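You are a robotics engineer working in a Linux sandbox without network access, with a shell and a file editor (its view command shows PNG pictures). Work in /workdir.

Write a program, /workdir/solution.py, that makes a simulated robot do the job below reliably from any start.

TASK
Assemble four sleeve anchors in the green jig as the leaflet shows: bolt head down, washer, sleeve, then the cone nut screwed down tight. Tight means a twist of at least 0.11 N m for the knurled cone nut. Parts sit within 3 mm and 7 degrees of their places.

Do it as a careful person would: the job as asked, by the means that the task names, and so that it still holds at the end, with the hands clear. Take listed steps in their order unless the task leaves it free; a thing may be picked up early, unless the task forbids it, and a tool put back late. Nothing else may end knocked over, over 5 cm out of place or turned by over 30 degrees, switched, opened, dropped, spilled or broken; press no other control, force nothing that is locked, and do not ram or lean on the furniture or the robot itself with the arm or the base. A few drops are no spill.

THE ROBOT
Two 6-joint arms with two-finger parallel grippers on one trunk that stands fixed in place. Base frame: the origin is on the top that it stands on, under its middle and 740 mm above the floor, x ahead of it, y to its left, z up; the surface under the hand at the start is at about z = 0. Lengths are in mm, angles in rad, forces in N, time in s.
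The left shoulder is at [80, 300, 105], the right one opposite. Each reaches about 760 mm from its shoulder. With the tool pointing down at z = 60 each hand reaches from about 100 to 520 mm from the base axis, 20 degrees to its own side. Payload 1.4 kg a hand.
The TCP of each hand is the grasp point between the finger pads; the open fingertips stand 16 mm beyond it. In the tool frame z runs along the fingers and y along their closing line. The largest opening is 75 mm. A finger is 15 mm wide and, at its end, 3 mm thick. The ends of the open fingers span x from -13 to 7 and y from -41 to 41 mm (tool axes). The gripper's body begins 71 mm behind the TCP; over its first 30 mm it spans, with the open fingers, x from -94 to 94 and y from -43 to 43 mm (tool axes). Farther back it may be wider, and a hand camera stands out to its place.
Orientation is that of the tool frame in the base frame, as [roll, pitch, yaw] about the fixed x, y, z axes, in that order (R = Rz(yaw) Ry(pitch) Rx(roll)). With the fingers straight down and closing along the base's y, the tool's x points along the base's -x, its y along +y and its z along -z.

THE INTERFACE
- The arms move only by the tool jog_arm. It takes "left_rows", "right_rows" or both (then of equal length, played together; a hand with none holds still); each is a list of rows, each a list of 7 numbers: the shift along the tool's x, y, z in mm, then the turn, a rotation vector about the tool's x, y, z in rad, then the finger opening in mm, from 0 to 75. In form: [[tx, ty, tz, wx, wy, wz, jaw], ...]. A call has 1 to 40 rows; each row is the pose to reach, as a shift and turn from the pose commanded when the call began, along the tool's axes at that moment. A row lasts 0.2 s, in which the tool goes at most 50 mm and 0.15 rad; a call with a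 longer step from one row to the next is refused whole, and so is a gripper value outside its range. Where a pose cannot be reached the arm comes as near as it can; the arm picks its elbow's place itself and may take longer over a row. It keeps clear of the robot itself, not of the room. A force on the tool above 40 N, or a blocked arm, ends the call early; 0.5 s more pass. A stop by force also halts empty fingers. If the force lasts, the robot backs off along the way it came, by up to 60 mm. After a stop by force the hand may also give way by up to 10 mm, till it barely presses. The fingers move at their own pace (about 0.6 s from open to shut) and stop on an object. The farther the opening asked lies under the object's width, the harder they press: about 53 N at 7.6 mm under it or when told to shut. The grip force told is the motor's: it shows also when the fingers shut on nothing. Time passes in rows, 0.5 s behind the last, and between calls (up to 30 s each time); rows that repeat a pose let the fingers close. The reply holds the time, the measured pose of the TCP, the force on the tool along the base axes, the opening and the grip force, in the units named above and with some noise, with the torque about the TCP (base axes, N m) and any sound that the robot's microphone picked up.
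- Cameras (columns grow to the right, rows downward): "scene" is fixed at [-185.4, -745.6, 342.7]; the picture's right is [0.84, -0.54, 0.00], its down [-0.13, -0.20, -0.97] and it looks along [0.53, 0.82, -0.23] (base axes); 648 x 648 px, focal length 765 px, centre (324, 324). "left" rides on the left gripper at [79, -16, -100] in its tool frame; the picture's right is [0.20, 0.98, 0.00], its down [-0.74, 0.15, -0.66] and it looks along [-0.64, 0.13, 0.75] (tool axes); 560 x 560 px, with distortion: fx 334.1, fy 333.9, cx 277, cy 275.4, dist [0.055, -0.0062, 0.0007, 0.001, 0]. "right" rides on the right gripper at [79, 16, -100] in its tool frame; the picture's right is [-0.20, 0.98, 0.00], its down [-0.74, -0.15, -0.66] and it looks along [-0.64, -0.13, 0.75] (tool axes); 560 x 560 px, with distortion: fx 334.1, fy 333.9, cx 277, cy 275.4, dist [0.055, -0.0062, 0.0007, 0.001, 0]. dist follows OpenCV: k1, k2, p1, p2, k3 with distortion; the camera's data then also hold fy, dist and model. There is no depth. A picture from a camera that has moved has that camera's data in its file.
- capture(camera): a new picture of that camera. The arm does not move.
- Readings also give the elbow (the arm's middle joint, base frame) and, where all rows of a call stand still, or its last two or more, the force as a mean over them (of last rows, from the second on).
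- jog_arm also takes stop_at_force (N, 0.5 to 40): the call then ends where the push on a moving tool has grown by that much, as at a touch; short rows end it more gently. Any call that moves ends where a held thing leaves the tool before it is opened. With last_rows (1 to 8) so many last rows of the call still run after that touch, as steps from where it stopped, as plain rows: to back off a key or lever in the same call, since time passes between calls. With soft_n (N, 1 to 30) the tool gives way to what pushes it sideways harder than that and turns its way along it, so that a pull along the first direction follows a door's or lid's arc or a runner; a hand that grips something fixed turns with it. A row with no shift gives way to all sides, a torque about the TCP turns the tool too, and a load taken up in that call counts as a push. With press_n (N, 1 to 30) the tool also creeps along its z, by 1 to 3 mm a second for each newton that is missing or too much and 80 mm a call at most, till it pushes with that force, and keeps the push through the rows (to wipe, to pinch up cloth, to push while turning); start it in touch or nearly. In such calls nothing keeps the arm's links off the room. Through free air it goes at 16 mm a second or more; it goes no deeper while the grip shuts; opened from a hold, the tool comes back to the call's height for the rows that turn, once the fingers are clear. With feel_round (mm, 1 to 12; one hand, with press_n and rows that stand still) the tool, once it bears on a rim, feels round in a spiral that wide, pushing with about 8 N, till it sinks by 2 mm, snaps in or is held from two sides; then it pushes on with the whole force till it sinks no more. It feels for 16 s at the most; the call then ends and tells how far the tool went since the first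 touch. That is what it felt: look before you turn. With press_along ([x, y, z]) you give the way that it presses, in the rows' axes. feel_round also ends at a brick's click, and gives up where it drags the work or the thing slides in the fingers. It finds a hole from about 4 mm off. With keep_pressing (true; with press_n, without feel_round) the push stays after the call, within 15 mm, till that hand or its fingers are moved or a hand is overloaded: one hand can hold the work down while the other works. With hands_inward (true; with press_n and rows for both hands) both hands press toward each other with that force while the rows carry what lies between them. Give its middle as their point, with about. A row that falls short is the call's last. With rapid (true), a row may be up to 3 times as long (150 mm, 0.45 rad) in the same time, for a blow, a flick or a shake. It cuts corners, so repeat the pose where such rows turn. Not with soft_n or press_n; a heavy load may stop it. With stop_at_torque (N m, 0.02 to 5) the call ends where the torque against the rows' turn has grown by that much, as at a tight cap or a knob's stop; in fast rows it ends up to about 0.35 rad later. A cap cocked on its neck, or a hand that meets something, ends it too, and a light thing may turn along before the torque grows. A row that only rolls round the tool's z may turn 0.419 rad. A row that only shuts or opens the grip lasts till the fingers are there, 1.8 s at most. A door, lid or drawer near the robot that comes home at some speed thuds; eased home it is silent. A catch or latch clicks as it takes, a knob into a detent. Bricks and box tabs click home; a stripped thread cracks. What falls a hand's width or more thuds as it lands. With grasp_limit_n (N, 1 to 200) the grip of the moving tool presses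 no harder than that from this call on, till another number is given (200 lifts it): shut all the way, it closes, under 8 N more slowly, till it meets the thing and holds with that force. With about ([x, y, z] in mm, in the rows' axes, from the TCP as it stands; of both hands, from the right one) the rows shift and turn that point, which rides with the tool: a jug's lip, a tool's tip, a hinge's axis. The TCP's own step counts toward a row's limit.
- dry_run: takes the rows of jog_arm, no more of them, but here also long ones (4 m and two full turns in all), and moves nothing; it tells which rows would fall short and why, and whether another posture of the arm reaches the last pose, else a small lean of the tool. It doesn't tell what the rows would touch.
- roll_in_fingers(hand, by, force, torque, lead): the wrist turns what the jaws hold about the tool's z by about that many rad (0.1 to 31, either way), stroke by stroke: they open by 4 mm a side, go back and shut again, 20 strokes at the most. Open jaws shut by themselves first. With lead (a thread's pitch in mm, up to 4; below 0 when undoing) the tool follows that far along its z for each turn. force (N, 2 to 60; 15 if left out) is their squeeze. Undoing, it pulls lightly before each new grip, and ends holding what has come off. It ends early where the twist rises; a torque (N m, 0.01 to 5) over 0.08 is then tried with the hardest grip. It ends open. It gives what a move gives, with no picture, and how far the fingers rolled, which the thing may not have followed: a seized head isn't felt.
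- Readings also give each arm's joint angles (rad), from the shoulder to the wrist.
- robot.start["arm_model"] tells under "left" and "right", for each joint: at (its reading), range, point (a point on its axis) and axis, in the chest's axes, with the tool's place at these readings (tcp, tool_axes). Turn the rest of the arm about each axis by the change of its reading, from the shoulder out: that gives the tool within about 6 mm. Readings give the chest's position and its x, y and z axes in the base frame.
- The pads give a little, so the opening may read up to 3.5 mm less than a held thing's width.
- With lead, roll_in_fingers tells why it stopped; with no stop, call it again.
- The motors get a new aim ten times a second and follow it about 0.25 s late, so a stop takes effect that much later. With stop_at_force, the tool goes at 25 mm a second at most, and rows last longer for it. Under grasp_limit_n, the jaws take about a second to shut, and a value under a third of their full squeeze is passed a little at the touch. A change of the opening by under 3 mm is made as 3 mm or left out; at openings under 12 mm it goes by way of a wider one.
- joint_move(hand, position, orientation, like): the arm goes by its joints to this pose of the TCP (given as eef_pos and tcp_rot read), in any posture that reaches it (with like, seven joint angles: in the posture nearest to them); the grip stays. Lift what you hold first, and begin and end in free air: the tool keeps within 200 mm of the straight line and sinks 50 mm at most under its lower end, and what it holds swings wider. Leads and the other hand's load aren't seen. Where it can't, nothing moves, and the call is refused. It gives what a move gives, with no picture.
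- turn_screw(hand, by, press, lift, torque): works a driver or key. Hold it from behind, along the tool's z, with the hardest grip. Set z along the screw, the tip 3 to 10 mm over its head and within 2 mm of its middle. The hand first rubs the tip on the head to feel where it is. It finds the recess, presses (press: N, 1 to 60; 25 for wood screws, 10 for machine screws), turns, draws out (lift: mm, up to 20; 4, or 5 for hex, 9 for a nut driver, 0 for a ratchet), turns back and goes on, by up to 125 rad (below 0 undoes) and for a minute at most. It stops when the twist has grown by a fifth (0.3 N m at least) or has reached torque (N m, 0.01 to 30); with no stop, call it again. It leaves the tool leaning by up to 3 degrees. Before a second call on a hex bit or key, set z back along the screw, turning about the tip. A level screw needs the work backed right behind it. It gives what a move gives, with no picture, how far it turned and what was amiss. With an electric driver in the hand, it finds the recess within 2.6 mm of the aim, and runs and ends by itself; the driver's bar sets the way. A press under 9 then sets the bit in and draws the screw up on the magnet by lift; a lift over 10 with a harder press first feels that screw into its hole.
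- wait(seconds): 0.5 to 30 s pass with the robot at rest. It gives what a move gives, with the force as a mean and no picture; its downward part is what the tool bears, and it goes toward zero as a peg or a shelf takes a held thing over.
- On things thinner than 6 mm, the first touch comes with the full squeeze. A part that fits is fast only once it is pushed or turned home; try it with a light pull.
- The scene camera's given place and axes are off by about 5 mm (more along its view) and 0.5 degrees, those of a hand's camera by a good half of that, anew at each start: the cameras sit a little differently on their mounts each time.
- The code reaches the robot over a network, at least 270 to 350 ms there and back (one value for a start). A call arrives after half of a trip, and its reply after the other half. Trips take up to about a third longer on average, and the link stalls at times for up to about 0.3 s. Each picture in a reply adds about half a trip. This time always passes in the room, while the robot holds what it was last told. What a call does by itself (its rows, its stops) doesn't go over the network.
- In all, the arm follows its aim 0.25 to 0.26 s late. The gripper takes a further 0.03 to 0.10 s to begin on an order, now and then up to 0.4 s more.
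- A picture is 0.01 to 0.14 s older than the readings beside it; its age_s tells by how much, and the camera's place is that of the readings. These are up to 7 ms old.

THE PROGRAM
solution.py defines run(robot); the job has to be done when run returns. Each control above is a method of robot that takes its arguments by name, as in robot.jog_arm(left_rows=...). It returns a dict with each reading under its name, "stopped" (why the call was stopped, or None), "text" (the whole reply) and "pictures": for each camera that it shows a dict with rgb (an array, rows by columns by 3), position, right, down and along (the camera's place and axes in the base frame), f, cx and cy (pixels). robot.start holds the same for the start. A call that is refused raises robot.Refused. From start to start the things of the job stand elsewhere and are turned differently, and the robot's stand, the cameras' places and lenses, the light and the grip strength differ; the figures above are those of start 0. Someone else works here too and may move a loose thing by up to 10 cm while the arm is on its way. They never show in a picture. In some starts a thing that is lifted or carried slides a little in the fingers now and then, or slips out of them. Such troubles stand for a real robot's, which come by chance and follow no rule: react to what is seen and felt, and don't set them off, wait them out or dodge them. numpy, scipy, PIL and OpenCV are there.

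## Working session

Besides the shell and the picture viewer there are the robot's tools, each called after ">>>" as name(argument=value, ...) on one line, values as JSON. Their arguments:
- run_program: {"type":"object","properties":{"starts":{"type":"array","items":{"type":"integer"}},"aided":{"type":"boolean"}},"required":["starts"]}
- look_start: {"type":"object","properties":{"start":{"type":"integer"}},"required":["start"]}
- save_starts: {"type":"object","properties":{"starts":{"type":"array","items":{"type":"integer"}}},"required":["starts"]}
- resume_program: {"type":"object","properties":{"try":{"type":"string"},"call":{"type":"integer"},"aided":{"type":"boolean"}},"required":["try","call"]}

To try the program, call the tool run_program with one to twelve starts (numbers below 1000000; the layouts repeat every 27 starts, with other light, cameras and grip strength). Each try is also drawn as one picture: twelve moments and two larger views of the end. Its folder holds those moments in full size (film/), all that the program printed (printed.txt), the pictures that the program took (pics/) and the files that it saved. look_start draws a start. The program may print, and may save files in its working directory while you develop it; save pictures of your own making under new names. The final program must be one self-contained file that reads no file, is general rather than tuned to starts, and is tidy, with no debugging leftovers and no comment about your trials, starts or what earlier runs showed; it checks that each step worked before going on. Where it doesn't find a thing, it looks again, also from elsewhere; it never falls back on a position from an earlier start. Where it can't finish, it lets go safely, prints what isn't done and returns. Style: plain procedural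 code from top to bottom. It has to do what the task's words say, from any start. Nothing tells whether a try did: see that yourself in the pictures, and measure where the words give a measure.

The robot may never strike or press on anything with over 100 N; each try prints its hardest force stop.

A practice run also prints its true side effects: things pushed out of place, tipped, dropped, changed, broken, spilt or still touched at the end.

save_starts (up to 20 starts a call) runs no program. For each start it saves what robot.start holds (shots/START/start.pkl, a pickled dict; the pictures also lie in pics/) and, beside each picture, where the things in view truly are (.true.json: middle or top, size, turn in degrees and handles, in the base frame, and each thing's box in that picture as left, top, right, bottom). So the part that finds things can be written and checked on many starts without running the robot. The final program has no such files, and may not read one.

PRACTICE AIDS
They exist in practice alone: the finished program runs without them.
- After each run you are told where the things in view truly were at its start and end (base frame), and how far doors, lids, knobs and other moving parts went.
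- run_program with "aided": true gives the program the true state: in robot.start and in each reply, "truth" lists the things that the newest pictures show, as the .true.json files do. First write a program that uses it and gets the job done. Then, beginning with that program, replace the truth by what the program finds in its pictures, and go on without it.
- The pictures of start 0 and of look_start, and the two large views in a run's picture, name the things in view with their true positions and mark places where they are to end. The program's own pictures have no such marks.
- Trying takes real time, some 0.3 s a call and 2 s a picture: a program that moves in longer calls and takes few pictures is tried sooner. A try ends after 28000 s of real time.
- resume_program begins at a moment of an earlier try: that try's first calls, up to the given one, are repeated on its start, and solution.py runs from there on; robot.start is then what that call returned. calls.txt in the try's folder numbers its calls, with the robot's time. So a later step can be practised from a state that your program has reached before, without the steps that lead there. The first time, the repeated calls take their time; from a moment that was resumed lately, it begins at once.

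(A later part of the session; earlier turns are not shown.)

>>> run_program(starts=[0,1,4,5,6,7,8,9,10,11,15,22], aided=true)

```text
start 0: the program ran to its end; ended at 90 s after 42 calls; force stops 0; side effects: none; picture: runs/009_start0/film.png
truly, at the start (base frame, mm): anchor jig middle [191.0, 95.0, 14.0], turned 173.0 degrees; hex bolt middle [299.0, 371.0, 52.0], turned -94.0 degrees; broad washer middle [235.0, 375.0, 23.0], turned -94.0 degrees; anchor sleeve middle [337.0, -218.0, 29.0], turned -134.0 degrees; hex bolt middle [295.0, 314.0, 52.0], turned -94.0 degrees; broad washer middle [231.0, 318.0, 23.0], turned -94.0 degrees; anchor sleeve middle [233.0, -243.0, 41.0], turned -164.0 degrees; hex bolt middle [290.0, 257.0, 52.0], turned -94.0 degrees; broad washer middle [227.0, 262.0, 23.0], turned -94.0 degrees; anchor sleeve middle [277.0, -270.0, 41.0], turned -155.0 degrees; hex bolt middle [286.0, 200.0, 52.0], turned -94.0 degrees; broad washer middle [222.0, 205.0, 23.0], turned -94.0 degrees; knurled cone nut middle [224.0, -285.0, 22.0], turned 135.0 degrees; knurled cone nut middle [335.0, -305.0, 9.0], turned -92.0 degrees; knurled cone nut middle [334.0, -169.0, 10.0], turned -108.0 degrees; knurled cone nut middle [334.0, -278.0, 10.0], turned -62.0 degrees
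truly, at the end (base frame, mm): anchor jig middle [191.0, 95.0, 14.0], turned 173.0 degrees; hex bolt middle [299.0, 371.0, 52.0], turned -94.0 degrees; broad washer middle [235.0, 375.0, 23.0], turned -94.0 degrees; anchor sleeve middle [337.0, -218.0, 29.0], turned -134.0 degrees; hex bolt middle [295.0, 314.0, 52.0], turned -94.0 degrees; broad washer middle [231.0, 318.0, 23.0], turned -94.0 degrees; anchor sleeve middle [233.0, -243.0, 41.0], turned -164.0 degrees; hex bolt middle [290.0, 257.0, 52.0], turned -94.0 degrees; broad washer middle [227.0, 262.0, 23.0], turned -94.0 degrees; anchor sleeve middle [277.0, -270.0, 41.0], turned -155.0 degrees; hex bolt middle [286.0, 200.0, 52.0], turned -94.0 degrees; broad washer middle [222.0, 205.0, 23.0], turned -94.0 degrees; knurled cone nut middle [224.0, -285.0, 22.0], turned 135.0 degrees; knurled cone nut middle [335.0, -305.0, 9.0], turned -92.0 degrees; knurled cone nut middle [334.0, -169.0, 10.0], turned -108.0 degrees; knurled cone nut middle [334.0, -278.0, 10.0], turned -62.0 degrees
se), ('r', 0.32, False), ('b', 0.32, False), ('b', 0.29, False), ('r', 0.22, False), ('r', 0.28, False), ('b', 0.28, False), ('b', 0.26, False)] [203.5  113.33 284.53]
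[  29.0] jig left fix ['jig'] missed [] [('r', 0.36, True), ('r', 0.74, False), ('b', 0.51, False), ('b', 0.49, False)] [117.09 135.17 255.52]
[  31.9] leaflet left fix ['jig'] missed [] [] [163.29 163.96 309.82]
[  34.9] park left fix [] missed [] [] [111.48 300.54 252.21]
[  37.6] -240 right fix ['board'] missed [] [('r', 0.31, False), ('r', 0.49, False), ('b', 0.66, True), ('b', 0.77, True), ('r', 0.21, False), ('r', 0.17, False), ('b', 0.2, False), ('b', 0.2, False), ('r', 0.18, False), ('r', 0.19, False), ('b', 0.23, False), ('b', 0.19, False)] [ 160.6  -224.2   264.93]
[  41.0] -120 right fix ['board'] missed ['jig'] [('j', 0.33, False), ('j', 0.24, False), ('j', 0.26, False), ('r', 0.31, False), ('r', 0.27, False), ('b', 0.6, True), ('b', 0.73, True), ('r', 0.17, False), ('r', 0.22, False), ('b', 0.2, False), ('b', 0.2, False), ('r', 0.18, False), ('r', 0.18, False), ('b', 0.24, False), ('b', 0.2, False)] [ 159.5  -200.4   263.47]
[  45.3] -350 right fix ['board'] missed [] [] [  80.94 -362.13  237.29]
[  49.6] 30 right fix ['board'] missed ['jig'] [('j', 0.87, False), ('j', 0.28, False), ('j', 0.32, False)] [142.49 -49.84 313.51]
[  54.2] board right fix ['board'] missed [] [] [ 255.57 -220.25  256.73]
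[  61.7] board right fix ['board'] missed [] [] [ 234.07 -269.9   256.55]
[  66.9] board right fix ['board'] missed [] [] [ 179.06 -231.73  253.51]
[  71.5] jig right fix ['board', 'jig'] missed [] [('j', 0.79, True)] [188.56 104.61 318.75]
[  77.8] jig right fix ['jig'] missed [] [('r', 0.37, True), ('r', 0.6, False), ('b', 0.46, True), ('b', 0.47, True), ('r', 0.24, False), ('r', 0.29, True), ('b', 0.27, True), ('b', 0.25, True), ('r', 0.3, True), ('r', 0.3, False), ('b', 0.28, True), ('b', 0.31, True)] [ 80.45 -11.38 238.54]
[  82.9] jig right fix ['jig', 'board'] missed [] [('r', 0.39, False), ('r', 0.64, False), ('b', 0.49, False), ('b', 0.43, False), ('r', 0.25, False), ('r', 0.28, False), ('b', 0.31, False), ('b', 0.29, False), ('r', 0.21, False), ('r', 0.25, False), ('b', 0.26, False), ('b', 0.26, False)] [162.73  16.76 305.79]
[  86.0] leaflet right fix ['board'] missed [] [] [187.63 -77.15 320.59]
[  89.2] park right fix ['board'] missed [] [] [ 146.31 -223.82  244.19]
[  89.2] [ 194.63   93.62   -7.57    0.      0.      0.    262.58 -231.27  -90.18]
[  89.2] cpu 16 calls 42

start 1: the program ran to its end; ended at 86 s after 42 calls; force stops 0; side effects: none; picture: runs/009_start1/film.png
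truly, at the start (base frame, mm): anchor jig middle [217.0, 129.0, 14.0], turned -115.0 degrees; hex bolt middle [304.0, 459.0, 52.0], turned -93.0 degrees; broad washer middle [240.0, 462.0, 23.0], turned -93.0 degrees; anchor sleeve middle [308.0, -209.0, 41.0], turned 62.0 degrees; hex bolt middle [301.0, 402.0, 52.0], turned -93.0 degrees; broad washer middle [237.0, 405.0, 23.0], turned -93.0 degrees; anchor sleeve middle [336.0, -147.0, 29.0], turned -107.0 degrees; hex bolt middle [298.0, 345.0, 52.0], turned -93.0 degrees; broad washer middle [234.0, 348.0, 23.0], turned -93.0 degrees; anchor sleeve middle [259.0, -216.0, 41.0], turned -31.0 degrees; hex bolt middle [296.0, 288.0, 52.0], turned -93.0 degrees; broad washer middle [232.0, 291.0, 23.0], turned -93.0 degrees; anchor sleeve middle [233.0, -110.0, 41.0], turned -147.0 degrees; knurled cone nut middle [251.0, -71.0, 22.0], turned -19.0 degrees; knurled cone nut middle [180.0, -90.0, 9.0], turned -87.0 degrees; knurled cone nut middle [259.0, -157.0, 22.0], turned -173.0 degrees
truly, at the end (base frame, mm): anchor jig middle [217.0, 129.0, 14.0], turned -115.0 degrees; hex bolt middle [304.0, 459.0, 52.0], turned -93.0 degrees; broad washer middle [240.0, 462.0, 23.0], turned -93.0 degrees; anchor sleeve middle [308.0, -209.0, 41.0], turned 62.0 degrees; hex bolt middle [301.0, 402.0, 52.0], turned -93.0 degrees; broad washer middle [237.0, 405.0, 23.0], turned -93.0 degrees; anchor sleeve middle [336.0, -147.0, 29.0], turned -107.0 degrees; hex bolt middle [298.0, 345.0, 52.0], turned -93.0 degrees; broad washer middle [234.0, 348.0, 23.0], turned -93.0 degrees; anchor sleeve middle [259.0, -216.0, 41.0], turned -31.0 degrees; hex bolt middle [296.0, 288.0, 52.0], turned -93.0 degrees; broad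 washer middle [232.0, 291.0, 23.0], turned -93.0 degrees; anchor sleeve middle [233.0, -110.0, 41.0], turned -147.0 degrees; knurled cone nut middle [251.0, -71.0, 22.0], turned -19.0 degrees; knurled cone nut middle [180.0, -90.0, 9.0], turned -87.0 degrees; knurled cone nut middle [259.0, -157.0, 22.0], turned -173.0 degrees
, False), ('b', 0.28, True), ('b', 0.29, True)] [157.91 365.17 275.21]
[  19.8] jig left fix ['jig'] missed [] [] [150.5  200.85 254.69]
[  26.0] jig left fix ['jig'] missed [] [] [207.79  93.97 260.14]
[  30.0] jig left fix ['jig'] missed [] [('r', 0.36, False), ('r', 0.83, False), ('b', 0.5, False), ('b', 0.46, False)] [169.18 136.01 271.89]
[  33.4] leaflet left fix ['jig'] missed [] [] [180.7  192.92 247.29]
[  36.2] park left fix ['jig'] missed [] [] [107.45 261.63 241.64]
[  39.1] -240 right fix [] missed [] [('r', 0.48, False), ('r', 0.47, False), ('b', 0.64, False), ('b', 0.73, False), ('r', 0.39, False), ('r', 0.45, False), ('b', 0.52, False), ('b', 0.54, False), ('r', 0.17, False), ('r', 0.22, False), ('b', 0.2, False), ('b', 0.24, False)] [ 153.34 -254.34  266.46]
[  42.4] -120 right fix ['board'] missed ['jig'] [('r', 0.47, False), ('r', 0.52, False), ('b', 0.62, False), ('b', 0.69, True), ('r', 0.22, False), ('r', 0.22, False), ('b', 0.2, False), ('b', 0.24, False), ('r', 0.19, False), ('r', 0.23, False), ('b', 0.23, False), ('b', 0.2, False)] [ 180.88 -211.23  282.67]
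[  46.2] -350 right fix [] missed ['board'] [('r', 0.15, False), ('r', 0.15, False), ('b', 0.15, False), ('b', 0.13, False), ('r', 0.15, False), ('r', 0.14, False), ('b', 0.16, False), ('b', 0.15, False), ('r', 0.15, False), ('r', 0.16, False), ('b', 0.17, False), ('b', 0.17, False)] [ 104.51 -328.06  270.67]
[  51.2] 30 right fix ['board'] missed ['jig'] [('j', 0.82, False), ('r', 0.34, False), ('r', 0.48, False), ('b', 0.64, True), ('b', 0.77, True), ('r', 0.24, False), ('r', 0.25, False), ('b', 0.24, True), ('b', 0.25, True), ('r', 0.22, False), ('r', 0.21, False), ('b', 0.24, True), ('b', 0.22, False)] [162.25  11.89 305.4 ]
[  55.6] board right fix ['board'] missed [] [] [ 203.49 -127.72  303.65]
[  61.9] board right fix ['board'] missed ['jig'] [('j', 0.67, False), ('j', 0.32, False)] [ 156.1  -144.2   250.96]
[  66.1] board right fix ['board'] missed [] [] [ 181.34 -105.87  251.34]
[  70.4] jig right fix ['board', 'jig'] missed [] [('j', 0.84, True)] [202.81 101.99 292.37]
[  75.3] jig right fix ['jig', 'board'] missed [] [] [131.36  61.97 238.61]
[  78.7] jig right fix ['jig', 'board'] missed [] [] [142.01  66.33 294.48]
[  81.9] leaflet right fix ['board'] missed [] [] [133.12 -51.98 290.29]
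[  85.3] park right fix ['board'] missed [] [] [ 108.41 -257.3   247.48]
[  85.3] [ 217.76  129.07   65.42    0.      0.      0.    259.92 -123.12  -90.84]
[  85.3] cpu 15 calls 42

start 4: the program ran to its end; ended at 89 s after 42 calls; force stops 0; side effects: none; picture: runs/009_start4/film.png
truly, at the start (base frame, mm): anchor jig middle [257.0, 157.0, 14.0], turned 41.0 degrees; hex bolt middle [269.0, 490.0, 52.0], turned -73.0 degrees; broad washer middle [208.0, 470.0, 23.0], turned -73.0 degrees; anchor sleeve middle [297.0, -140.0, 41.0], turned -16.0 degrees; hex bolt middle [286.0, 435.0, 52.0], turned -73.0 degrees; broad washer middle [225.0, 416.0, 23.0], turned -73.0 degrees; anchor sleeve middle [358.0, -205.0, 9.0], turned 90.0 degrees; hex bolt middle [303.0, 381.0, 52.0], turned -73.0 degrees; broad washer middle [242.0, 362.0, 23.0], turned -73.0 degrees; anchor sleeve middle [266.0, -87.0, 41.0], turned 107.0 degrees; hex bolt middle [320.0, 326.0, 52.0], turned -73.0 degrees; broad washer middle [259.0, 307.0, 23.0], turned -73.0 degrees; anchor sleeve middle [346.0, -271.0, 9.0], turned -136.0 degrees; knurled cone nut middle [228.0, -44.0, 22.0], turned -90.0 degrees; knurled cone nut middle [339.0, -153.0, 10.0], turned 150.0 degrees; knurled cone nut middle [315.0, -79.0, 22.0], turned -139.0 degrees
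truly, at the end (base frame, mm): anchor jig middle [257.0, 157.0, 14.0], turned 41.0 degrees; hex bolt middle [269.0, 490.0, 52.0], turned -73.0 degrees; broad washer middle [208.0, 470.0, 23.0], turned -73.0 degrees; anchor sleeve middle [297.0, -140.0, 41.0], turned -16.0 degrees; hex bolt middle [286.0, 435.0, 52.0], turned -73.0 degrees; broad washer middle [225.0, 416.0, 23.0], turned -73.0 degrees; anchor sleeve middle [358.0, -205.0, 9.0], turned 90.0 degrees; hex bolt middle [303.0, 381.0, 52.0], turned -73.0 degrees; broad washer middle [242.0, 362.0, 23.0], turned -73.0 degrees; anchor sleeve middle [266.0, -87.0, 41.0], turned 107.0 degrees; hex bolt middle [320.0, 326.0, 52.0], turned -73.0 degrees; broad washer middle [259.0, 307.0, 23.0], turned -73.0 degrees; anchor sleeve middle [346.0, -271.0, 9.0], turned -136.0 degrees; knurled cone nut middle [228.0, -44.0, 22.0], turned -90.0 degrees; knurled cone nut middle [315.0, -79.0, 22.0], turned -139.0 degrees; knurled cone nut middle [274.0, -210.0, 22.0], turned -79.0 degrees
ssed [] [('j', 0.84, True)] [193.58 236.85 256.59]
[  25.0] jig left fix ['jig'] missed [] [('r', 0.34, False), ('r', 0.87, False), ('b', 0.55, False), ('b', 0.49, False), ('r', 0.26, False), ('r', 0.33, False), ('b', 0.33, False), ('b', 0.39, False), ('r', 0.3, False), ('r', 0.38, False), ('b', 0.32, False), ('b', 0.31, False)] [214.93 162.66 264.5 ]
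[  29.8] jig left fix ['jig'] missed [] [('r', 0.49, False), ('r', 0.88, False), ('b', 0.53, False), ('b', 0.52, False), ('r', 0.27, False), ('r', 0.88, False), ('b', 0.26, False), ('b', 0.3, False)] [169.6  166.54 262.58]
[  33.0] leaflet left fix ['jig'] missed [] [] [180.73 189.6  249.29]
[  35.8] park left fix ['jig'] missed [] [] [109.27 262.08 242.56]
[  38.6] -240 right fix [] missed [] [('r', 0.43, False), ('r', 0.45, False), ('b', 0.54, False), ('b', 0.57, False), ('r', 0.23, False), ('r', 0.21, False), ('b', 0.27, False), ('b', 0.26, False), ('r', 0.36, False), ('r', 0.26, False), ('b', 0.49, False), ('b', 0.47, False)] [ 151.88 -254.25  266.9 ]
[  42.0] -120 right fix ['board'] missed [] [('j', 0.34, False), ('r', 0.37, True), ('r', 0.41, False), ('b', 0.62, True), ('b', 0.8, True), ('r', 0.21, False), ('r', 0.24, False), ('b', 0.23, False), ('b', 0.23, False), ('r', 0.22, False), ('r', 0.24, False), ('b', 0.23, False), ('b', 0.21, False)] [ 168.45 -202.12  258.02]
[  46.1] -350 right fix [] missed ['board'] [] [ 125.33 -250.97  247.15]
[  50.2] 30 right fix ['board'] missed ['jig'] [('j', 0.86, True), ('j', 0.32, False), ('r', 0.39, True), ('r', 0.45, False), ('b', 0.56, True), ('b', 0.69, True), ('r', 0.23, False), ('r', 0.24, False), ('b', 0.28, False), ('b', 0.24, False), ('r', 0.22, False), ('r', 0.24, False), ('b', 0.23, False), ('b', 0.25, False)] [184.03 -78.64 302.44]
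[  54.8] board right fix ['board'] missed [] [] [ 201.83 -133.53  306.95]
[  61.5] board right fix ['board'] missed ['jig'] [('j', 0.36, False)] [ 176.14 -201.8   239.36]
[  66.1] board right fix ['board'] missed [] [] [ 168.59 -121.46  248.04]
[  70.2] jig right fix ['board', 'jig'] missed [] [('j', 0.86, True)] [200.53 142.72 267.49]
[  76.3] jig right fix ['jig'] missed [] [] [198.77 -51.02 235.2 ]
[  81.0] jig right fix ['jig', 'board'] missed [] [] [173.02 151.84 253.93]
[  84.5] leaflet right fix ['board'] missed [] [] [168.25 -12.28 247.21]
[  88.1] park right fix ['board'] missed [] [] [ 108.67 -317.64  251.67]
[  88.1] [ 250.9   162.21   41.84    0.      0.      0.    259.22 -124.33  -88.97]
[  88.1] cpu 15 calls 42

start 5: the program ran to its end; ended at 88 s after 42 calls; force stops 0; side effects: none; picture: runs/009_start5/film.png
truly, at the start (base frame, mm): anchor jig middle [265.0, 60.0, 14.0], turned 38.0 degrees; hex bolt middle [245.0, 390.0, 52.0], turned -73.0 degrees; broad washer middle [184.0, 372.0, 23.0], turned -73.0 degrees; anchor sleeve middle [265.0, -150.0, 41.0], turned 77.0 degrees; hex bolt middle [262.0, 335.0, 52.0], turned -73.0 degrees; broad washer middle [200.0, 317.0, 23.0], turned -73.0 degrees; anchor sleeve middle [335.0, -256.0, 29.0], turned 162.0 degrees; hex bolt middle [278.0, 281.0, 52.0], turned -73.0 degrees; broad washer middle [217.0, 262.0, 23.0], turned -73.0 degrees; anchor sleeve middle [316.0, -291.0, 41.0], turned 113.0 degrees; hex bolt middle [294.0, 226.0, 52.0], turned -73.0 degrees; broad washer middle [233.0, 208.0, 23.0], turned -73.0 degrees; anchor sleeve middle [230.0, -301.0, 41.0], turned 42.0 degrees; knurled cone nut middle [227.0, -238.0, 22.0], turned 15.0 degrees; knurled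 cone nut middle [190.0, -207.0, 10.0], turned -65.0 degrees; knurled cone nut middle [290.0, -361.0, 9.0], turned -4.0 degrees
truly, at the end (base frame, mm): anchor jig middle [265.0, 60.0, 14.0], turned 38.0 degrees; hex bolt middle [245.0, 390.0, 52.0], turned -73.0 degrees; broad washer middle [184.0, 372.0, 23.0], turned -73.0 degrees; anchor sleeve middle [265.0, -150.0, 41.0], turned 77.0 degrees; hex bolt middle [262.0, 335.0, 52.0], turned -73.0 degrees; broad washer middle [200.0, 317.0, 23.0], turned -73.0 degrees; anchor sleeve middle [335.0, -256.0, 29.0], turned 162.0 degrees; hex bolt middle [278.0, 281.0, 52.0], turned -73.0 degrees; broad washer middle [217.0, 262.0, 23.0], turned -73.0 degrees; anchor sleeve middle [316.0, -291.0, 41.0], turned 113.0 degrees; hex bolt middle [294.0, 226.0, 52.0], turned -73.0 degrees; broad washer middle [233.0, 208.0, 23.0], turned -73.0 degrees; anchor sleeve middle [230.0, -301.0, 41.0], turned 42.0 degrees; knurled cone nut middle [227.0, -238.0, 22.0], turned 15.0 degrees; knurled cone nut middle [274.0, -254.0, 22.0], turned 34.0 degrees; knurled cone nut middle [190.0, -207.0, 10.0], turned -65.0 degrees
[] [126.39 279.66 254.49]
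[  39.0] -240 right fix ['board'] missed [] [('r', 0.39, True), ('r', 0.46, False), ('b', 0.51, True), ('b', 0.54, True), ('r', 0.22, False), ('r', 0.23, False), ('b', 0.22, False), ('b', 0.2, False), ('r', 0.2, True), ('r', 0.21, False), ('b', 0.21, True), ('b', 0.2, True)] [  88.97 -269.12  252.82]
[  42.7] -120 right fix ['board'] missed ['jig'] [('j', 0.47, False), ('r', 0.34, False), ('r', 0.34, False), ('b', 0.57, True), ('b', 0.64, True), ('r', 0.19, False), ('r', 0.22, True), ('b', 0.21, True), ('b', 0.25, True), ('r', 0.2, False), ('r', 0.21, False), ('b', 0.2, True), ('b', 0.22, True)] [ 170.89 -153.87  268.86]
[  46.9] -350 right fix [] missed ['board'] [('r', 0.4, False), ('r', 0.44, False), ('b', 0.57, False), ('b', 0.43, False), ('r', 0.2, False), ('r', 0.2, False), ('b', 0.23, False), ('b', 0.22, False), ('r', 0.21, False), ('r', 0.19, False), ('b', 0.2, False), ('b', 0.22, False)] [ 126.45 -323.54  257.23]
[  51.6] 30 right fix ['board'] missed ['jig'] [('j', 0.69, False), ('j', 0.25, False)] [199.08 -44.98 282.92]
[  55.7] board right fix [] missed ['board'] [('r', 0.34, False), ('r', 0.32, False), ('b', 0.52, False), ('b', 0.57, False), ('r', 0.21, False), ('r', 0.17, False), ('b', 0.23, False), ('b', 0.22, False), ('r', 0.18, False), ('r', 0.22, False), ('b', 0.17, False), ('b', 0.2, False)] [ 218.38 -182.95  264.84]
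[  62.3] board right fix ['board'] missed ['jig'] [('r', 0.38, False), ('r', 0.33, False), ('b', 0.59, True), ('b', 0.68, True), ('r', 0.19, False), ('r', 0.21, False), ('b', 0.18, False), ('b', 0.19, False), ('r', 0.19, True), ('r', 0.2, False), ('b', 0.23, False), ('b', 0.23, False)] [ 163.4  -293.29  259.97]
[  66.7] board right fix ['board'] missed [] [] [ 177.8  -236.5   253.89]
[  71.6] jig right fix ['board', 'jig'] missed [] [('j', 0.77, True)] [229.18  89.93 262.84]
[  77.5] jig right fix ['jig'] missed [] [('r', 0.37, True), ('r', 0.8, False), ('b', 0.42, False), ('b', 0.41, False), ('r', 0.26, False), ('r', 0.3, False), ('b', 0.26, False), ('b', 0.26, False), ('r', 0.25, False), ('r', 0.24, False), ('b', 0.26, False), ('b', 0.29, True)] [189.46 -48.   268.  ]
[  81.5] jig right fix ['jig'] missed ['board'] [] [167.61  64.05 249.22]
[  84.3] leaflet right fix ['jig', 'board'] missed [] [] [158.82 -24.79 253.68]
[  87.5] park right fix ['board'] missed [] [] [  89.56 -248.38  227.66]
[  87.5] [ 255.09   60.07   37.41    0.      0.      0.    249.87 -230.89  -91.12]
[  87.5] cpu 16 calls 42

start 6: the program ran to its end; ended at 86 s after 42 calls; force stops 0; side effects: none; picture: runs/009_start6/film.png
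truly, at the start (base frame, mm): anchor jig middle [247.0, 140.0, 14.0], turned -80.0 degrees; broad washer middle [182.0, 466.0, 23.0], turned -71.0 degrees; anchor sleeve middle [274.0, -287.0, 9.0], turned 0.0 degrees; anchor sleeve middle [270.0, -131.0, 41.0], turned -100.0 degrees; hex bolt middle [279.0, 379.0, 52.0], turned -71.0 degrees; broad washer middle [219.0, 358.0, 23.0], turned -71.0 degrees; anchor sleeve middle [329.0, -110.0, 29.0], turned 102.0 degrees; hex bolt middle [298.0, 325.0, 52.0], turned -71.0 degrees; broad washer middle [237.0, 304.0, 23.0], turned -71.0 degrees; anchor sleeve middle [332.0, -163.0, 29.0], turned 43.0 degrees; knurled cone nut middle [255.0, -265.0, 9.0], turned -178.0 degrees; knurled cone nut middle [341.0, -70.0, 9.0], turned 96.0 degrees; knurled cone nut middle [250.0, -186.0, 22.0], turned -141.0 degrees; knurled cone nut middle [224.0, -66.0, 22.0], turned -90.0 degrees; anchor leaflet middle [482.0, 155.0, 133.0], turned -92.0 degrees; hex bolt board middle [240.0, 396.0, 14.0], turned -71.0 degrees
truly, at the end (base frame, mm): anchor jig middle [247.0, 140.0, 14.0], turned -80.0 degrees; hex bolt middle [242.0, 487.0, 52.0], turned -71.0 degrees; broad washer middle [182.0, 466.0, 23.0], turned -71.0 degrees; anchor sleeve middle [274.0, -287.0, 9.0], turned 0.0 degrees; hex bolt middle [261.0, 433.0, 52.0], turned -71.0 degrees; broad washer middle [200.0, 412.0, 23.0], turned -71.0 degrees; anchor sleeve middle [270.0, -131.0, 41.0], turned -100.0 degrees; hex bolt middle [279.0, 379.0, 52.0], turned -71.0 degrees; broad washer middle [219.0, 358.0, 23.0], turned -71.0 degrees; anchor sleeve middle [329.0, -110.0, 29.0], turned 102.0 degrees; hex bolt middle [298.0, 325.0, 52.0], turned -71.0 degrees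; broad washer middle [237.0, 304.0, 23.0], turned -71.0 degrees; anchor sleeve middle [332.0, -163.0, 29.0], turned 43.0 degrees; knurled cone nut middle [255.0, -265.0, 9.0], turned -178.0 degrees; knurled cone nut middle [341.0, -70.0, 9.0], turned 96.0 degrees; knurled cone nut middle [250.0, -186.0, 22.0], turned -141.0 degrees
alse), ('r', 0.72, False), ('b', 0.4, False), ('b', 0.4, False), ('r', 0.32, False), ('r', 0.37, False), ('b', 0.29, False), ('b', 0.3, False), ('r', 0.27, False), ('r', 0.29, False), ('b', 0.31, False), ('b', 0.34, False)] [207.95  85.06 266.01]
[  28.4] jig left fix ['jig'] missed [] [('r', 0.36, False), ('r', 0.87, False), ('b', 0.54, False), ('b', 0.4, False)] [188.54 176.39 253.98]
[  31.2] leaflet left fix ['jig'] missed [] [] [162.85 166.61 307.98]
[  34.4] park left fix [] missed [] [] [121.24 254.7  242.4 ]
[  37.1] -240 right fix [] missed [] [('r', 0.41, False), ('r', 0.39, False), ('b', 0.63, False), ('b', 0.71, False), ('r', 0.21, False), ('r', 0.2, False), ('b', 0.22, False), ('b', 0.2, False), ('r', 0.22, False), ('r', 0.23, False), ('b', 0.2, False), ('b', 0.22, False)] [ 158.39 -224.98  267.45]
[  40.3] -120 right fix ['board'] missed ['jig'] [('j', 0.37, False), ('j', 0.33, True), ('j', 0.32, False), ('r', 0.29, False), ('r', 0.46, False), ('b', 0.5, True), ('b', 0.54, True), ('r', 0.19, True), ('r', 0.2, False), ('b', 0.22, False), ('b', 0.22, True), ('r', 0.21, True), ('r', 0.24, False), ('b', 0.23, True), ('b', 0.21, False)] [ 163.52 -200.26  261.7 ]
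[  44.5] -350 right fix [] missed ['board'] [('r', 0.29, False), ('r', 0.29, False), ('b', 0.54, False), ('b', 0.78, False)] [ 113.25 -282.19  244.19]
[  48.5] 30 right fix ['board'] missed ['jig'] [('j', 0.87, True), ('j', 0.3, False), ('r', 0.31, False), ('r', 0.23, False), ('b', 0.69, True), ('b', 0.81, True), ('r', 0.25, True), ('r', 0.23, False), ('b', 0.26, True), ('b', 0.26, True), ('r', 0.2, False), ('r', 0.21, False), ('b', 0.23, False), ('b', 0.25, False)] [142.59 -40.81 318.05]
[  53.0] board right fix ['board'] missed [] [] [206.37 -76.83 297.42]
[  59.1] board right fix ['board'] missed ['jig'] [] [ 155.34 -157.67  253.35]
[  63.5] board right fix ['board'] missed ['jig'] [] [ 151.07 -171.63  240.32]
[  68.0] jig right fix ['board'] missed ['jig'] [('j', 0.87, False)] [155.32 180.82 249.  ]
[  74.2] jig right fix ['jig'] missed [] [('j', 0.83, True)] [244.58 -43.3  235.57]
[  78.6] jig right fix ['jig', 'board'] missed [] [('r', 0.37, False), ('r', 0.86, False), ('b', 0.32, False), ('b', 0.31, False)] [132.71  87.13 260.26]
[  82.3] leaflet right fix ['board'] missed [] [] [ 148.9  -127.06  327.15]
[  85.3] park right fix ['board'] missed [] [] [ 116.25 -280.07  255.88]
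[  85.3] [ 261.02  137.39  -80.59    0.      0.      0.    269.8  -133.01  -90.83]
[  85.3] cpu 15 calls 42

start 7: the program ran to its end; ended at 90 s after 42 calls; force stops 0; side effects: none; picture: runs/009_start7/film.png
truly, at the start (base frame, mm): anchor jig middle [241.0, 161.0, 14.0], turned 2.0 degrees; hex bolt middle [258.0, 481.0, 52.0], turned -77.0 degrees; broad washer middle [196.0, 466.0, 23.0], turned -77.0 degrees; anchor sleeve middle [247.0, -117.0, 41.0], turned 115.0 degrees; hex bolt middle [271.0, 425.0, 52.0], turned -77.0 degrees; broad washer middle [209.0, 410.0, 23.0], turned -77.0 degrees; anchor sleeve middle [339.0, -201.0, 29.0], turned 21.0 degrees; hex bolt middle [284.0, 370.0, 52.0], turned -77.0 degrees; broad washer middle [222.0, 355.0, 23.0], turned -77.0 degrees; anchor sleeve middle [217.0, -289.0, 9.0], turned 178.0 degrees; hex bolt middle [297.0, 314.0, 52.0], turned -77.0 degrees; broad washer middle [235.0, 300.0, 23.0], turned -77.0 degrees; anchor sleeve middle [296.0, -79.0, 41.0], turned 100.0 degrees; knurled cone nut middle [342.0, -53.0, 9.0], turned -91.0 degrees; knurled cone nut middle [286.0, -195.0, 22.0], turned 117.0 degrees; knurled cone nut middle [201.0, -59.0, 22.0], turned -29.0 degrees
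truly, at the end (base frame, mm): anchor jig middle [241.0, 161.0, 14.0], turned 2.0 degrees; hex bolt middle [258.0, 481.0, 52.0], turned -77.0 degrees; broad washer middle [196.0, 466.0, 23.0], turned -77.0 degrees; anchor sleeve middle [247.0, -117.0, 41.0], turned 115.0 degrees; hex bolt middle [271.0, 425.0, 52.0], turned -77.0 degrees; broad washer middle [209.0, 410.0, 23.0], turned -77.0 degrees; anchor sleeve middle [339.0, -201.0, 29.0], turned 21.0 degrees; hex bolt middle [284.0, 370.0, 52.0], turned -77.0 degrees; broad washer middle [222.0, 355.0, 23.0], turned -77.0 degrees; anchor sleeve middle [217.0, -289.0, 9.0], turned 178.0 degrees; hex bolt middle [297.0, 314.0, 52.0], turned -77.0 degrees; broad washer middle [235.0, 300.0, 23.0], turned -77.0 degrees; anchor sleeve middle [296.0, -79.0, 41.0], turned 100.0 degrees; knurled cone nut middle [342.0, -53.0, 9.0], turned -91.0 degrees; knurled cone nut middle [286.0, -195.0, 22.0], turned 117.0 degrees; knurled cone nut middle [201.0, -59.0, 22.0], turned -29.0 degrees
 0.33, False), ('r', 0.68, False), ('b', 0.57, False), ('b', 0.53, False), ('r', 0.43, False), ('r', 0.4, False), ('b', 0.44, False), ('b', 0.45, False), ('r', 0.27, False), ('r', 0.27, False), ('b', 0.29, False), ('b', 0.29, False)] [246.62 128.88 260.83]
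[  31.6] jig left fix ['jig'] missed [] [('r', 0.49, False), ('r', 0.86, False), ('b', 0.44, False), ('b', 0.38, False), ('r', 0.25, False), ('r', 0.55, False), ('b', 0.28, False), ('b', 0.26, False)] [172.52 164.68 262.78]
[  34.9] leaflet left fix ['jig'] missed [] [] [180.04 189.54 248.41]
[  37.8] park left fix ['jig'] missed [] [] [108.93 261.85 244.21]
[  40.6] -240 right fix [] missed [] [('r', 0.47, False), ('r', 0.43, False), ('b', 0.61, False), ('b', 0.64, False), ('r', 0.36, False), ('r', 0.37, False), ('b', 0.5, False), ('b', 0.55, False), ('r', 0.18, False), ('r', 0.2, False), ('b', 0.25, False), ('b', 0.23, False)] [ 151.79 -255.91  265.39]
[  43.7] -120 right fix ['board'] missed ['jig'] [('j', 0.32, False), ('r', 0.35, True), ('r', 0.41, False), ('b', 0.6, True), ('b', 0.72, True), ('r', 0.16, False), ('r', 0.18, False), ('b', 0.2, False), ('b', 0.19, False), ('r', 0.19, False), ('r', 0.18, False), ('b', 0.19, False), ('b', 0.19, False)] [ 185.27 -214.64  278.07]
[  48.1] -350 right fix [] missed ['board'] [] [ 125.74 -252.38  247.5 ]
[  52.3] 30 right fix ['board'] missed ['jig'] [('j', 0.47, False), ('j', 0.33, False), ('j', 0.22, False), ('r', 0.34, True), ('r', 0.42, False), ('b', 0.56, True), ('b', 0.69, True), ('r', 0.19, False), ('r', 0.19, False), ('b', 0.2, False), ('b', 0.22, False), ('r', 0.19, False), ('r', 0.18, False), ('b', 0.18, False), ('b', 0.19, False)] [188.01 -74.83 301.33]
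[  56.8] board right fix ['board'] missed [] [] [ 214.73 -132.81  304.96]
[  63.6] board right fix ['board'] missed ['jig'] [('j', 0.3, True)] [ 187.22 -201.51  242.48]
[  68.2] board right fix ['board'] missed [] [] [ 179.4  -121.55  249.1 ]
[  72.5] jig right fix ['board', 'jig'] missed [] [('j', 0.82, True)] [191.8  168.64 257.33]
[  78.4] jig right fix ['jig'] missed [] [] [201.63 -50.92 234.62]
[  82.2] jig right fix ['jig', 'board'] missed [] [('r', 0.31, True), ('r', 0.81, False), ('b', 0.44, True), ('b', 0.41, False)] [ 98.12  41.44 276.83]
[  85.3] leaflet right fix ['board'] missed [] [] [169.49 -13.62 247.69]
[  89.0] park right fix ['board'] missed [] [] [ 109.05 -318.05  251.37]
[  89.0] [ 254.42  161.83    2.27    0.      0.      0.    273.58 -128.9   -89.84]
[  89.0] cpu 16 calls 42

start 8: the program ran to its end; ended at 82 s after 42 calls; force stops 0; side effects: none; picture: runs/009_start8/film.png
truly, at the start (base frame, mm): anchor jig middle [235.0, 225.0, 14.0], turned -90.0 degrees; hex bolt middle [324.0, 578.0, 52.0], turned -98.0 degrees; broad washer middle [260.0, 587.0, 23.0], turned -98.0 degrees; anchor sleeve middle [254.0, -182.0, 9.0], turned 2.0 degrees; hex bolt middle [315.0, 521.0, 52.0], turned -98.0 degrees; broad washer middle [252.0, 531.0, 23.0], turned -98.0 degrees; anchor sleeve middle [287.0, 26.0, 41.0], turned 171.0 degrees; hex bolt middle [307.0, 465.0, 52.0], turned -98.0 degrees; broad washer middle [244.0, 474.0, 23.0], turned -98.0 degrees; anchor sleeve middle [279.0, -32.0, 41.0], turned 144.0 degrees; hex bolt middle [299.0, 409.0, 52.0], turned -98.0 degrees; broad washer middle [236.0, 418.0, 23.0], turned -98.0 degrees; anchor sleeve middle [303.0, -181.0, 9.0], turned 1.0 degrees; knurled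 cone nut middle [228.0, 55.0, 22.0], turned -90.0 degrees; knurled cone nut middle [313.0, 59.0, 22.0], turned -171.0 degrees; knurled cone nut middle [255.0, -92.0, 22.0], turned -15.0 degrees
truly, at the end (base frame, mm): anchor jig middle [235.0, 225.0, 14.0], turned -90.0 degrees; hex bolt middle [324.0, 578.0, 52.0], turned -98.0 degrees; broad washer middle [260.0, 587.0, 23.0], turned -98.0 degrees; anchor sleeve middle [254.0, -182.0, 9.0], turned 2.0 degrees; hex bolt middle [315.0, 521.0, 52.0], turned -98.0 degrees; broad washer middle [252.0, 531.0, 23.0], turned -98.0 degrees; hex bolt middle [307.0, 465.0, 52.0], turned -98.0 degrees; broad washer middle [244.0, 474.0, 23.0], turned -98.0 degrees; anchor sleeve middle [279.0, -32.0, 41.0], turned 144.0 degrees; hex bolt middle [299.0, 409.0, 52.0], turned -98.0 degrees; broad washer middle [236.0, 418.0, 23.0], turned -98.0 degrees; anchor sleeve middle [303.0, -181.0, 9.0], turned 1.0 degrees; knurled cone nut middle [228.0, 55.0, 22.0], turned -90.0 degrees; knurled cone nut middle [255.0, -92.0, 22.0], turned -15.0 degrees; knurled cone nut middle [239.0, -12.0, 22.0], turned -164.0 degrees; blue cloth middle [135.0, -482.0, 20.0], its own corners [[141.0, -362.0, 1.0], [179.0, -474.0, 3.0], [58.0, -540.0, 1.0], [79.0, -415.0, 1.0]], 29% lying open
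 ('r', 0.2, True), ('r', 0.22, False), ('b', 0.23, True), ('b', 0.23, True), ('r', 0.19, True), ('r', 0.23, True), ('b', 0.2, True), ('b', 0.22, True)] [158.52 365.47 274.47]
[  19.7] jig left fix ['jig', 'board'] missed [] [] [152.42 299.7  254.56]
[  25.6] jig left fix ['jig'] missed [] [('r', 0.39, False), ('r', 0.65, False), ('b', 0.5, False), ('b', 0.55, False), ('r', 0.29, False), ('r', 0.37, False), ('b', 0.34, False), ('b', 0.32, False), ('r', 0.24, False), ('r', 0.28, False), ('b', 0.27, False), ('b', 0.27, False)] [155.26 175.58 266.21]
[  30.0] jig left fix ['jig', 'board'] missed [] [('r', 0.46, False), ('r', 0.56, False), ('b', 0.46, False), ('b', 0.52, False), ('r', 0.28, False), ('r', 0.37, False), ('b', 0.31, False), ('b', 0.28, False)] [173.7  201.23 266.16]
[  33.2] leaflet left fix ['jig'] missed [] [] [160.61 169.9  307.33]
[  36.1] park left fix ['jig'] missed [] [] [ 98.93 283.34 265.89]
[  38.9] -240 right fix [] missed ['board'] [('r', 0.42, False), ('r', 0.45, False), ('b', 0.52, False), ('b', 0.79, False), ('r', 0.39, False), ('r', 0.59, False), ('b', 0.53, False), ('b', 0.6, False), ('r', 0.21, False), ('r', 0.18, False), ('b', 0.23, False), ('b', 0.27, False)] [ 157.35 -225.02  268.33]
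[  42.4] -120 right fix ['board'] missed [] [('r', 0.32, False), ('r', 0.34, False), ('b', 0.52, True), ('b', 0.71, True), ('r', 0.18, False), ('r', 0.21, False), ('b', 0.2, True), ('b', 0.2, False), ('r', 0.17, False), ('r', 0.17, False), ('b', 0.16, False), ('b', 0.16, False)] [ 153.06 -205.73  264.04]
[  46.3] -350 right fix [] missed ['board'] [] [ 101.1  -343.57  268.6 ]
[  50.8] 30 right fix ['board'] missed ['jig'] [('j', 0.33, False), ('j', 0.32, False)] [208.36 -43.54 337.8 ]
[  54.7] board right fix ['board'] missed [] [] [207.88 -28.08 305.3 ]
[  61.0] board right fix ['jig', 'board'] missed [] [] [158.55 -79.13 240.72]
[  64.3] board right fix ['jig', 'board'] missed [] [] [177.43 -70.44 264.77]
[  67.9] jig right fix ['jig', 'board'] missed [] [] [156.58 159.05 294.41]
[  70.7] jig right fix ['jig', 'board'] missed [] [] [188.74 184.77 305.27]
[  73.9] jig right fix ['jig', 'board'] missed [] [('r', 0.32, False), ('r', 0.59, False), ('b', 0.5, False), ('b', 0.39, False)] [163.04 125.8  299.98]
[  77.8] leaflet right fix ['board'] missed [] [] [171.87 -94.54 289.87]
[  81.1] park right fix ['board'] missed [] [] [  85.16 -256.21  242.84]
[  81.1] [220.64 228.36  90.88   0.     0.     0.   249.94 -26.97 -89.06]
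[  81.1] cpu 14 calls 42

start 9: the program ran to its end; ended at 57 s after 30 calls; force stops 0; side effects: none; picture: runs/009_start9/film.png
truly, at the start (base frame, mm): anchor jig middle [200.0, 56.0, 14.0], turned -172.0 degrees; hex bolt middle [308.0, 357.0, 52.0], turned -83.0 degrees; broad washer middle [244.0, 349.0, 23.0], turned -83.0 degrees; anchor sleeve middle [331.0, -234.0, 29.0], turned 31.0 degrees; hex bolt middle [314.0, 300.0, 52.0], turned -83.0 degrees; broad washer middle [251.0, 293.0, 23.0], turned -83.0 degrees; anchor sleeve middle [330.0, -198.0, 29.0], turned -113.0 degrees; hex bolt middle [321.0, 244.0, 52.0], turned -83.0 degrees; broad washer middle [257.0, 236.0, 23.0], turned -83.0 degrees; anchor sleeve middle [255.0, -285.0, 41.0], turned 179.0 degrees; hex bolt middle [327.0, 187.0, 52.0], turned -83.0 degrees; broad washer middle [264.0, 180.0, 23.0], turned -83.0 degrees; anchor sleeve middle [361.0, -140.0, 9.0], turned 87.0 degrees; knurled cone nut middle [263.0, -319.0, 22.0], turned 99.0 degrees; knurled cone nut middle [182.0, -160.0, 9.0], turned -89.0 degrees; knurled cone nut middle [253.0, -243.0, 22.0], turned 163.0 degrees
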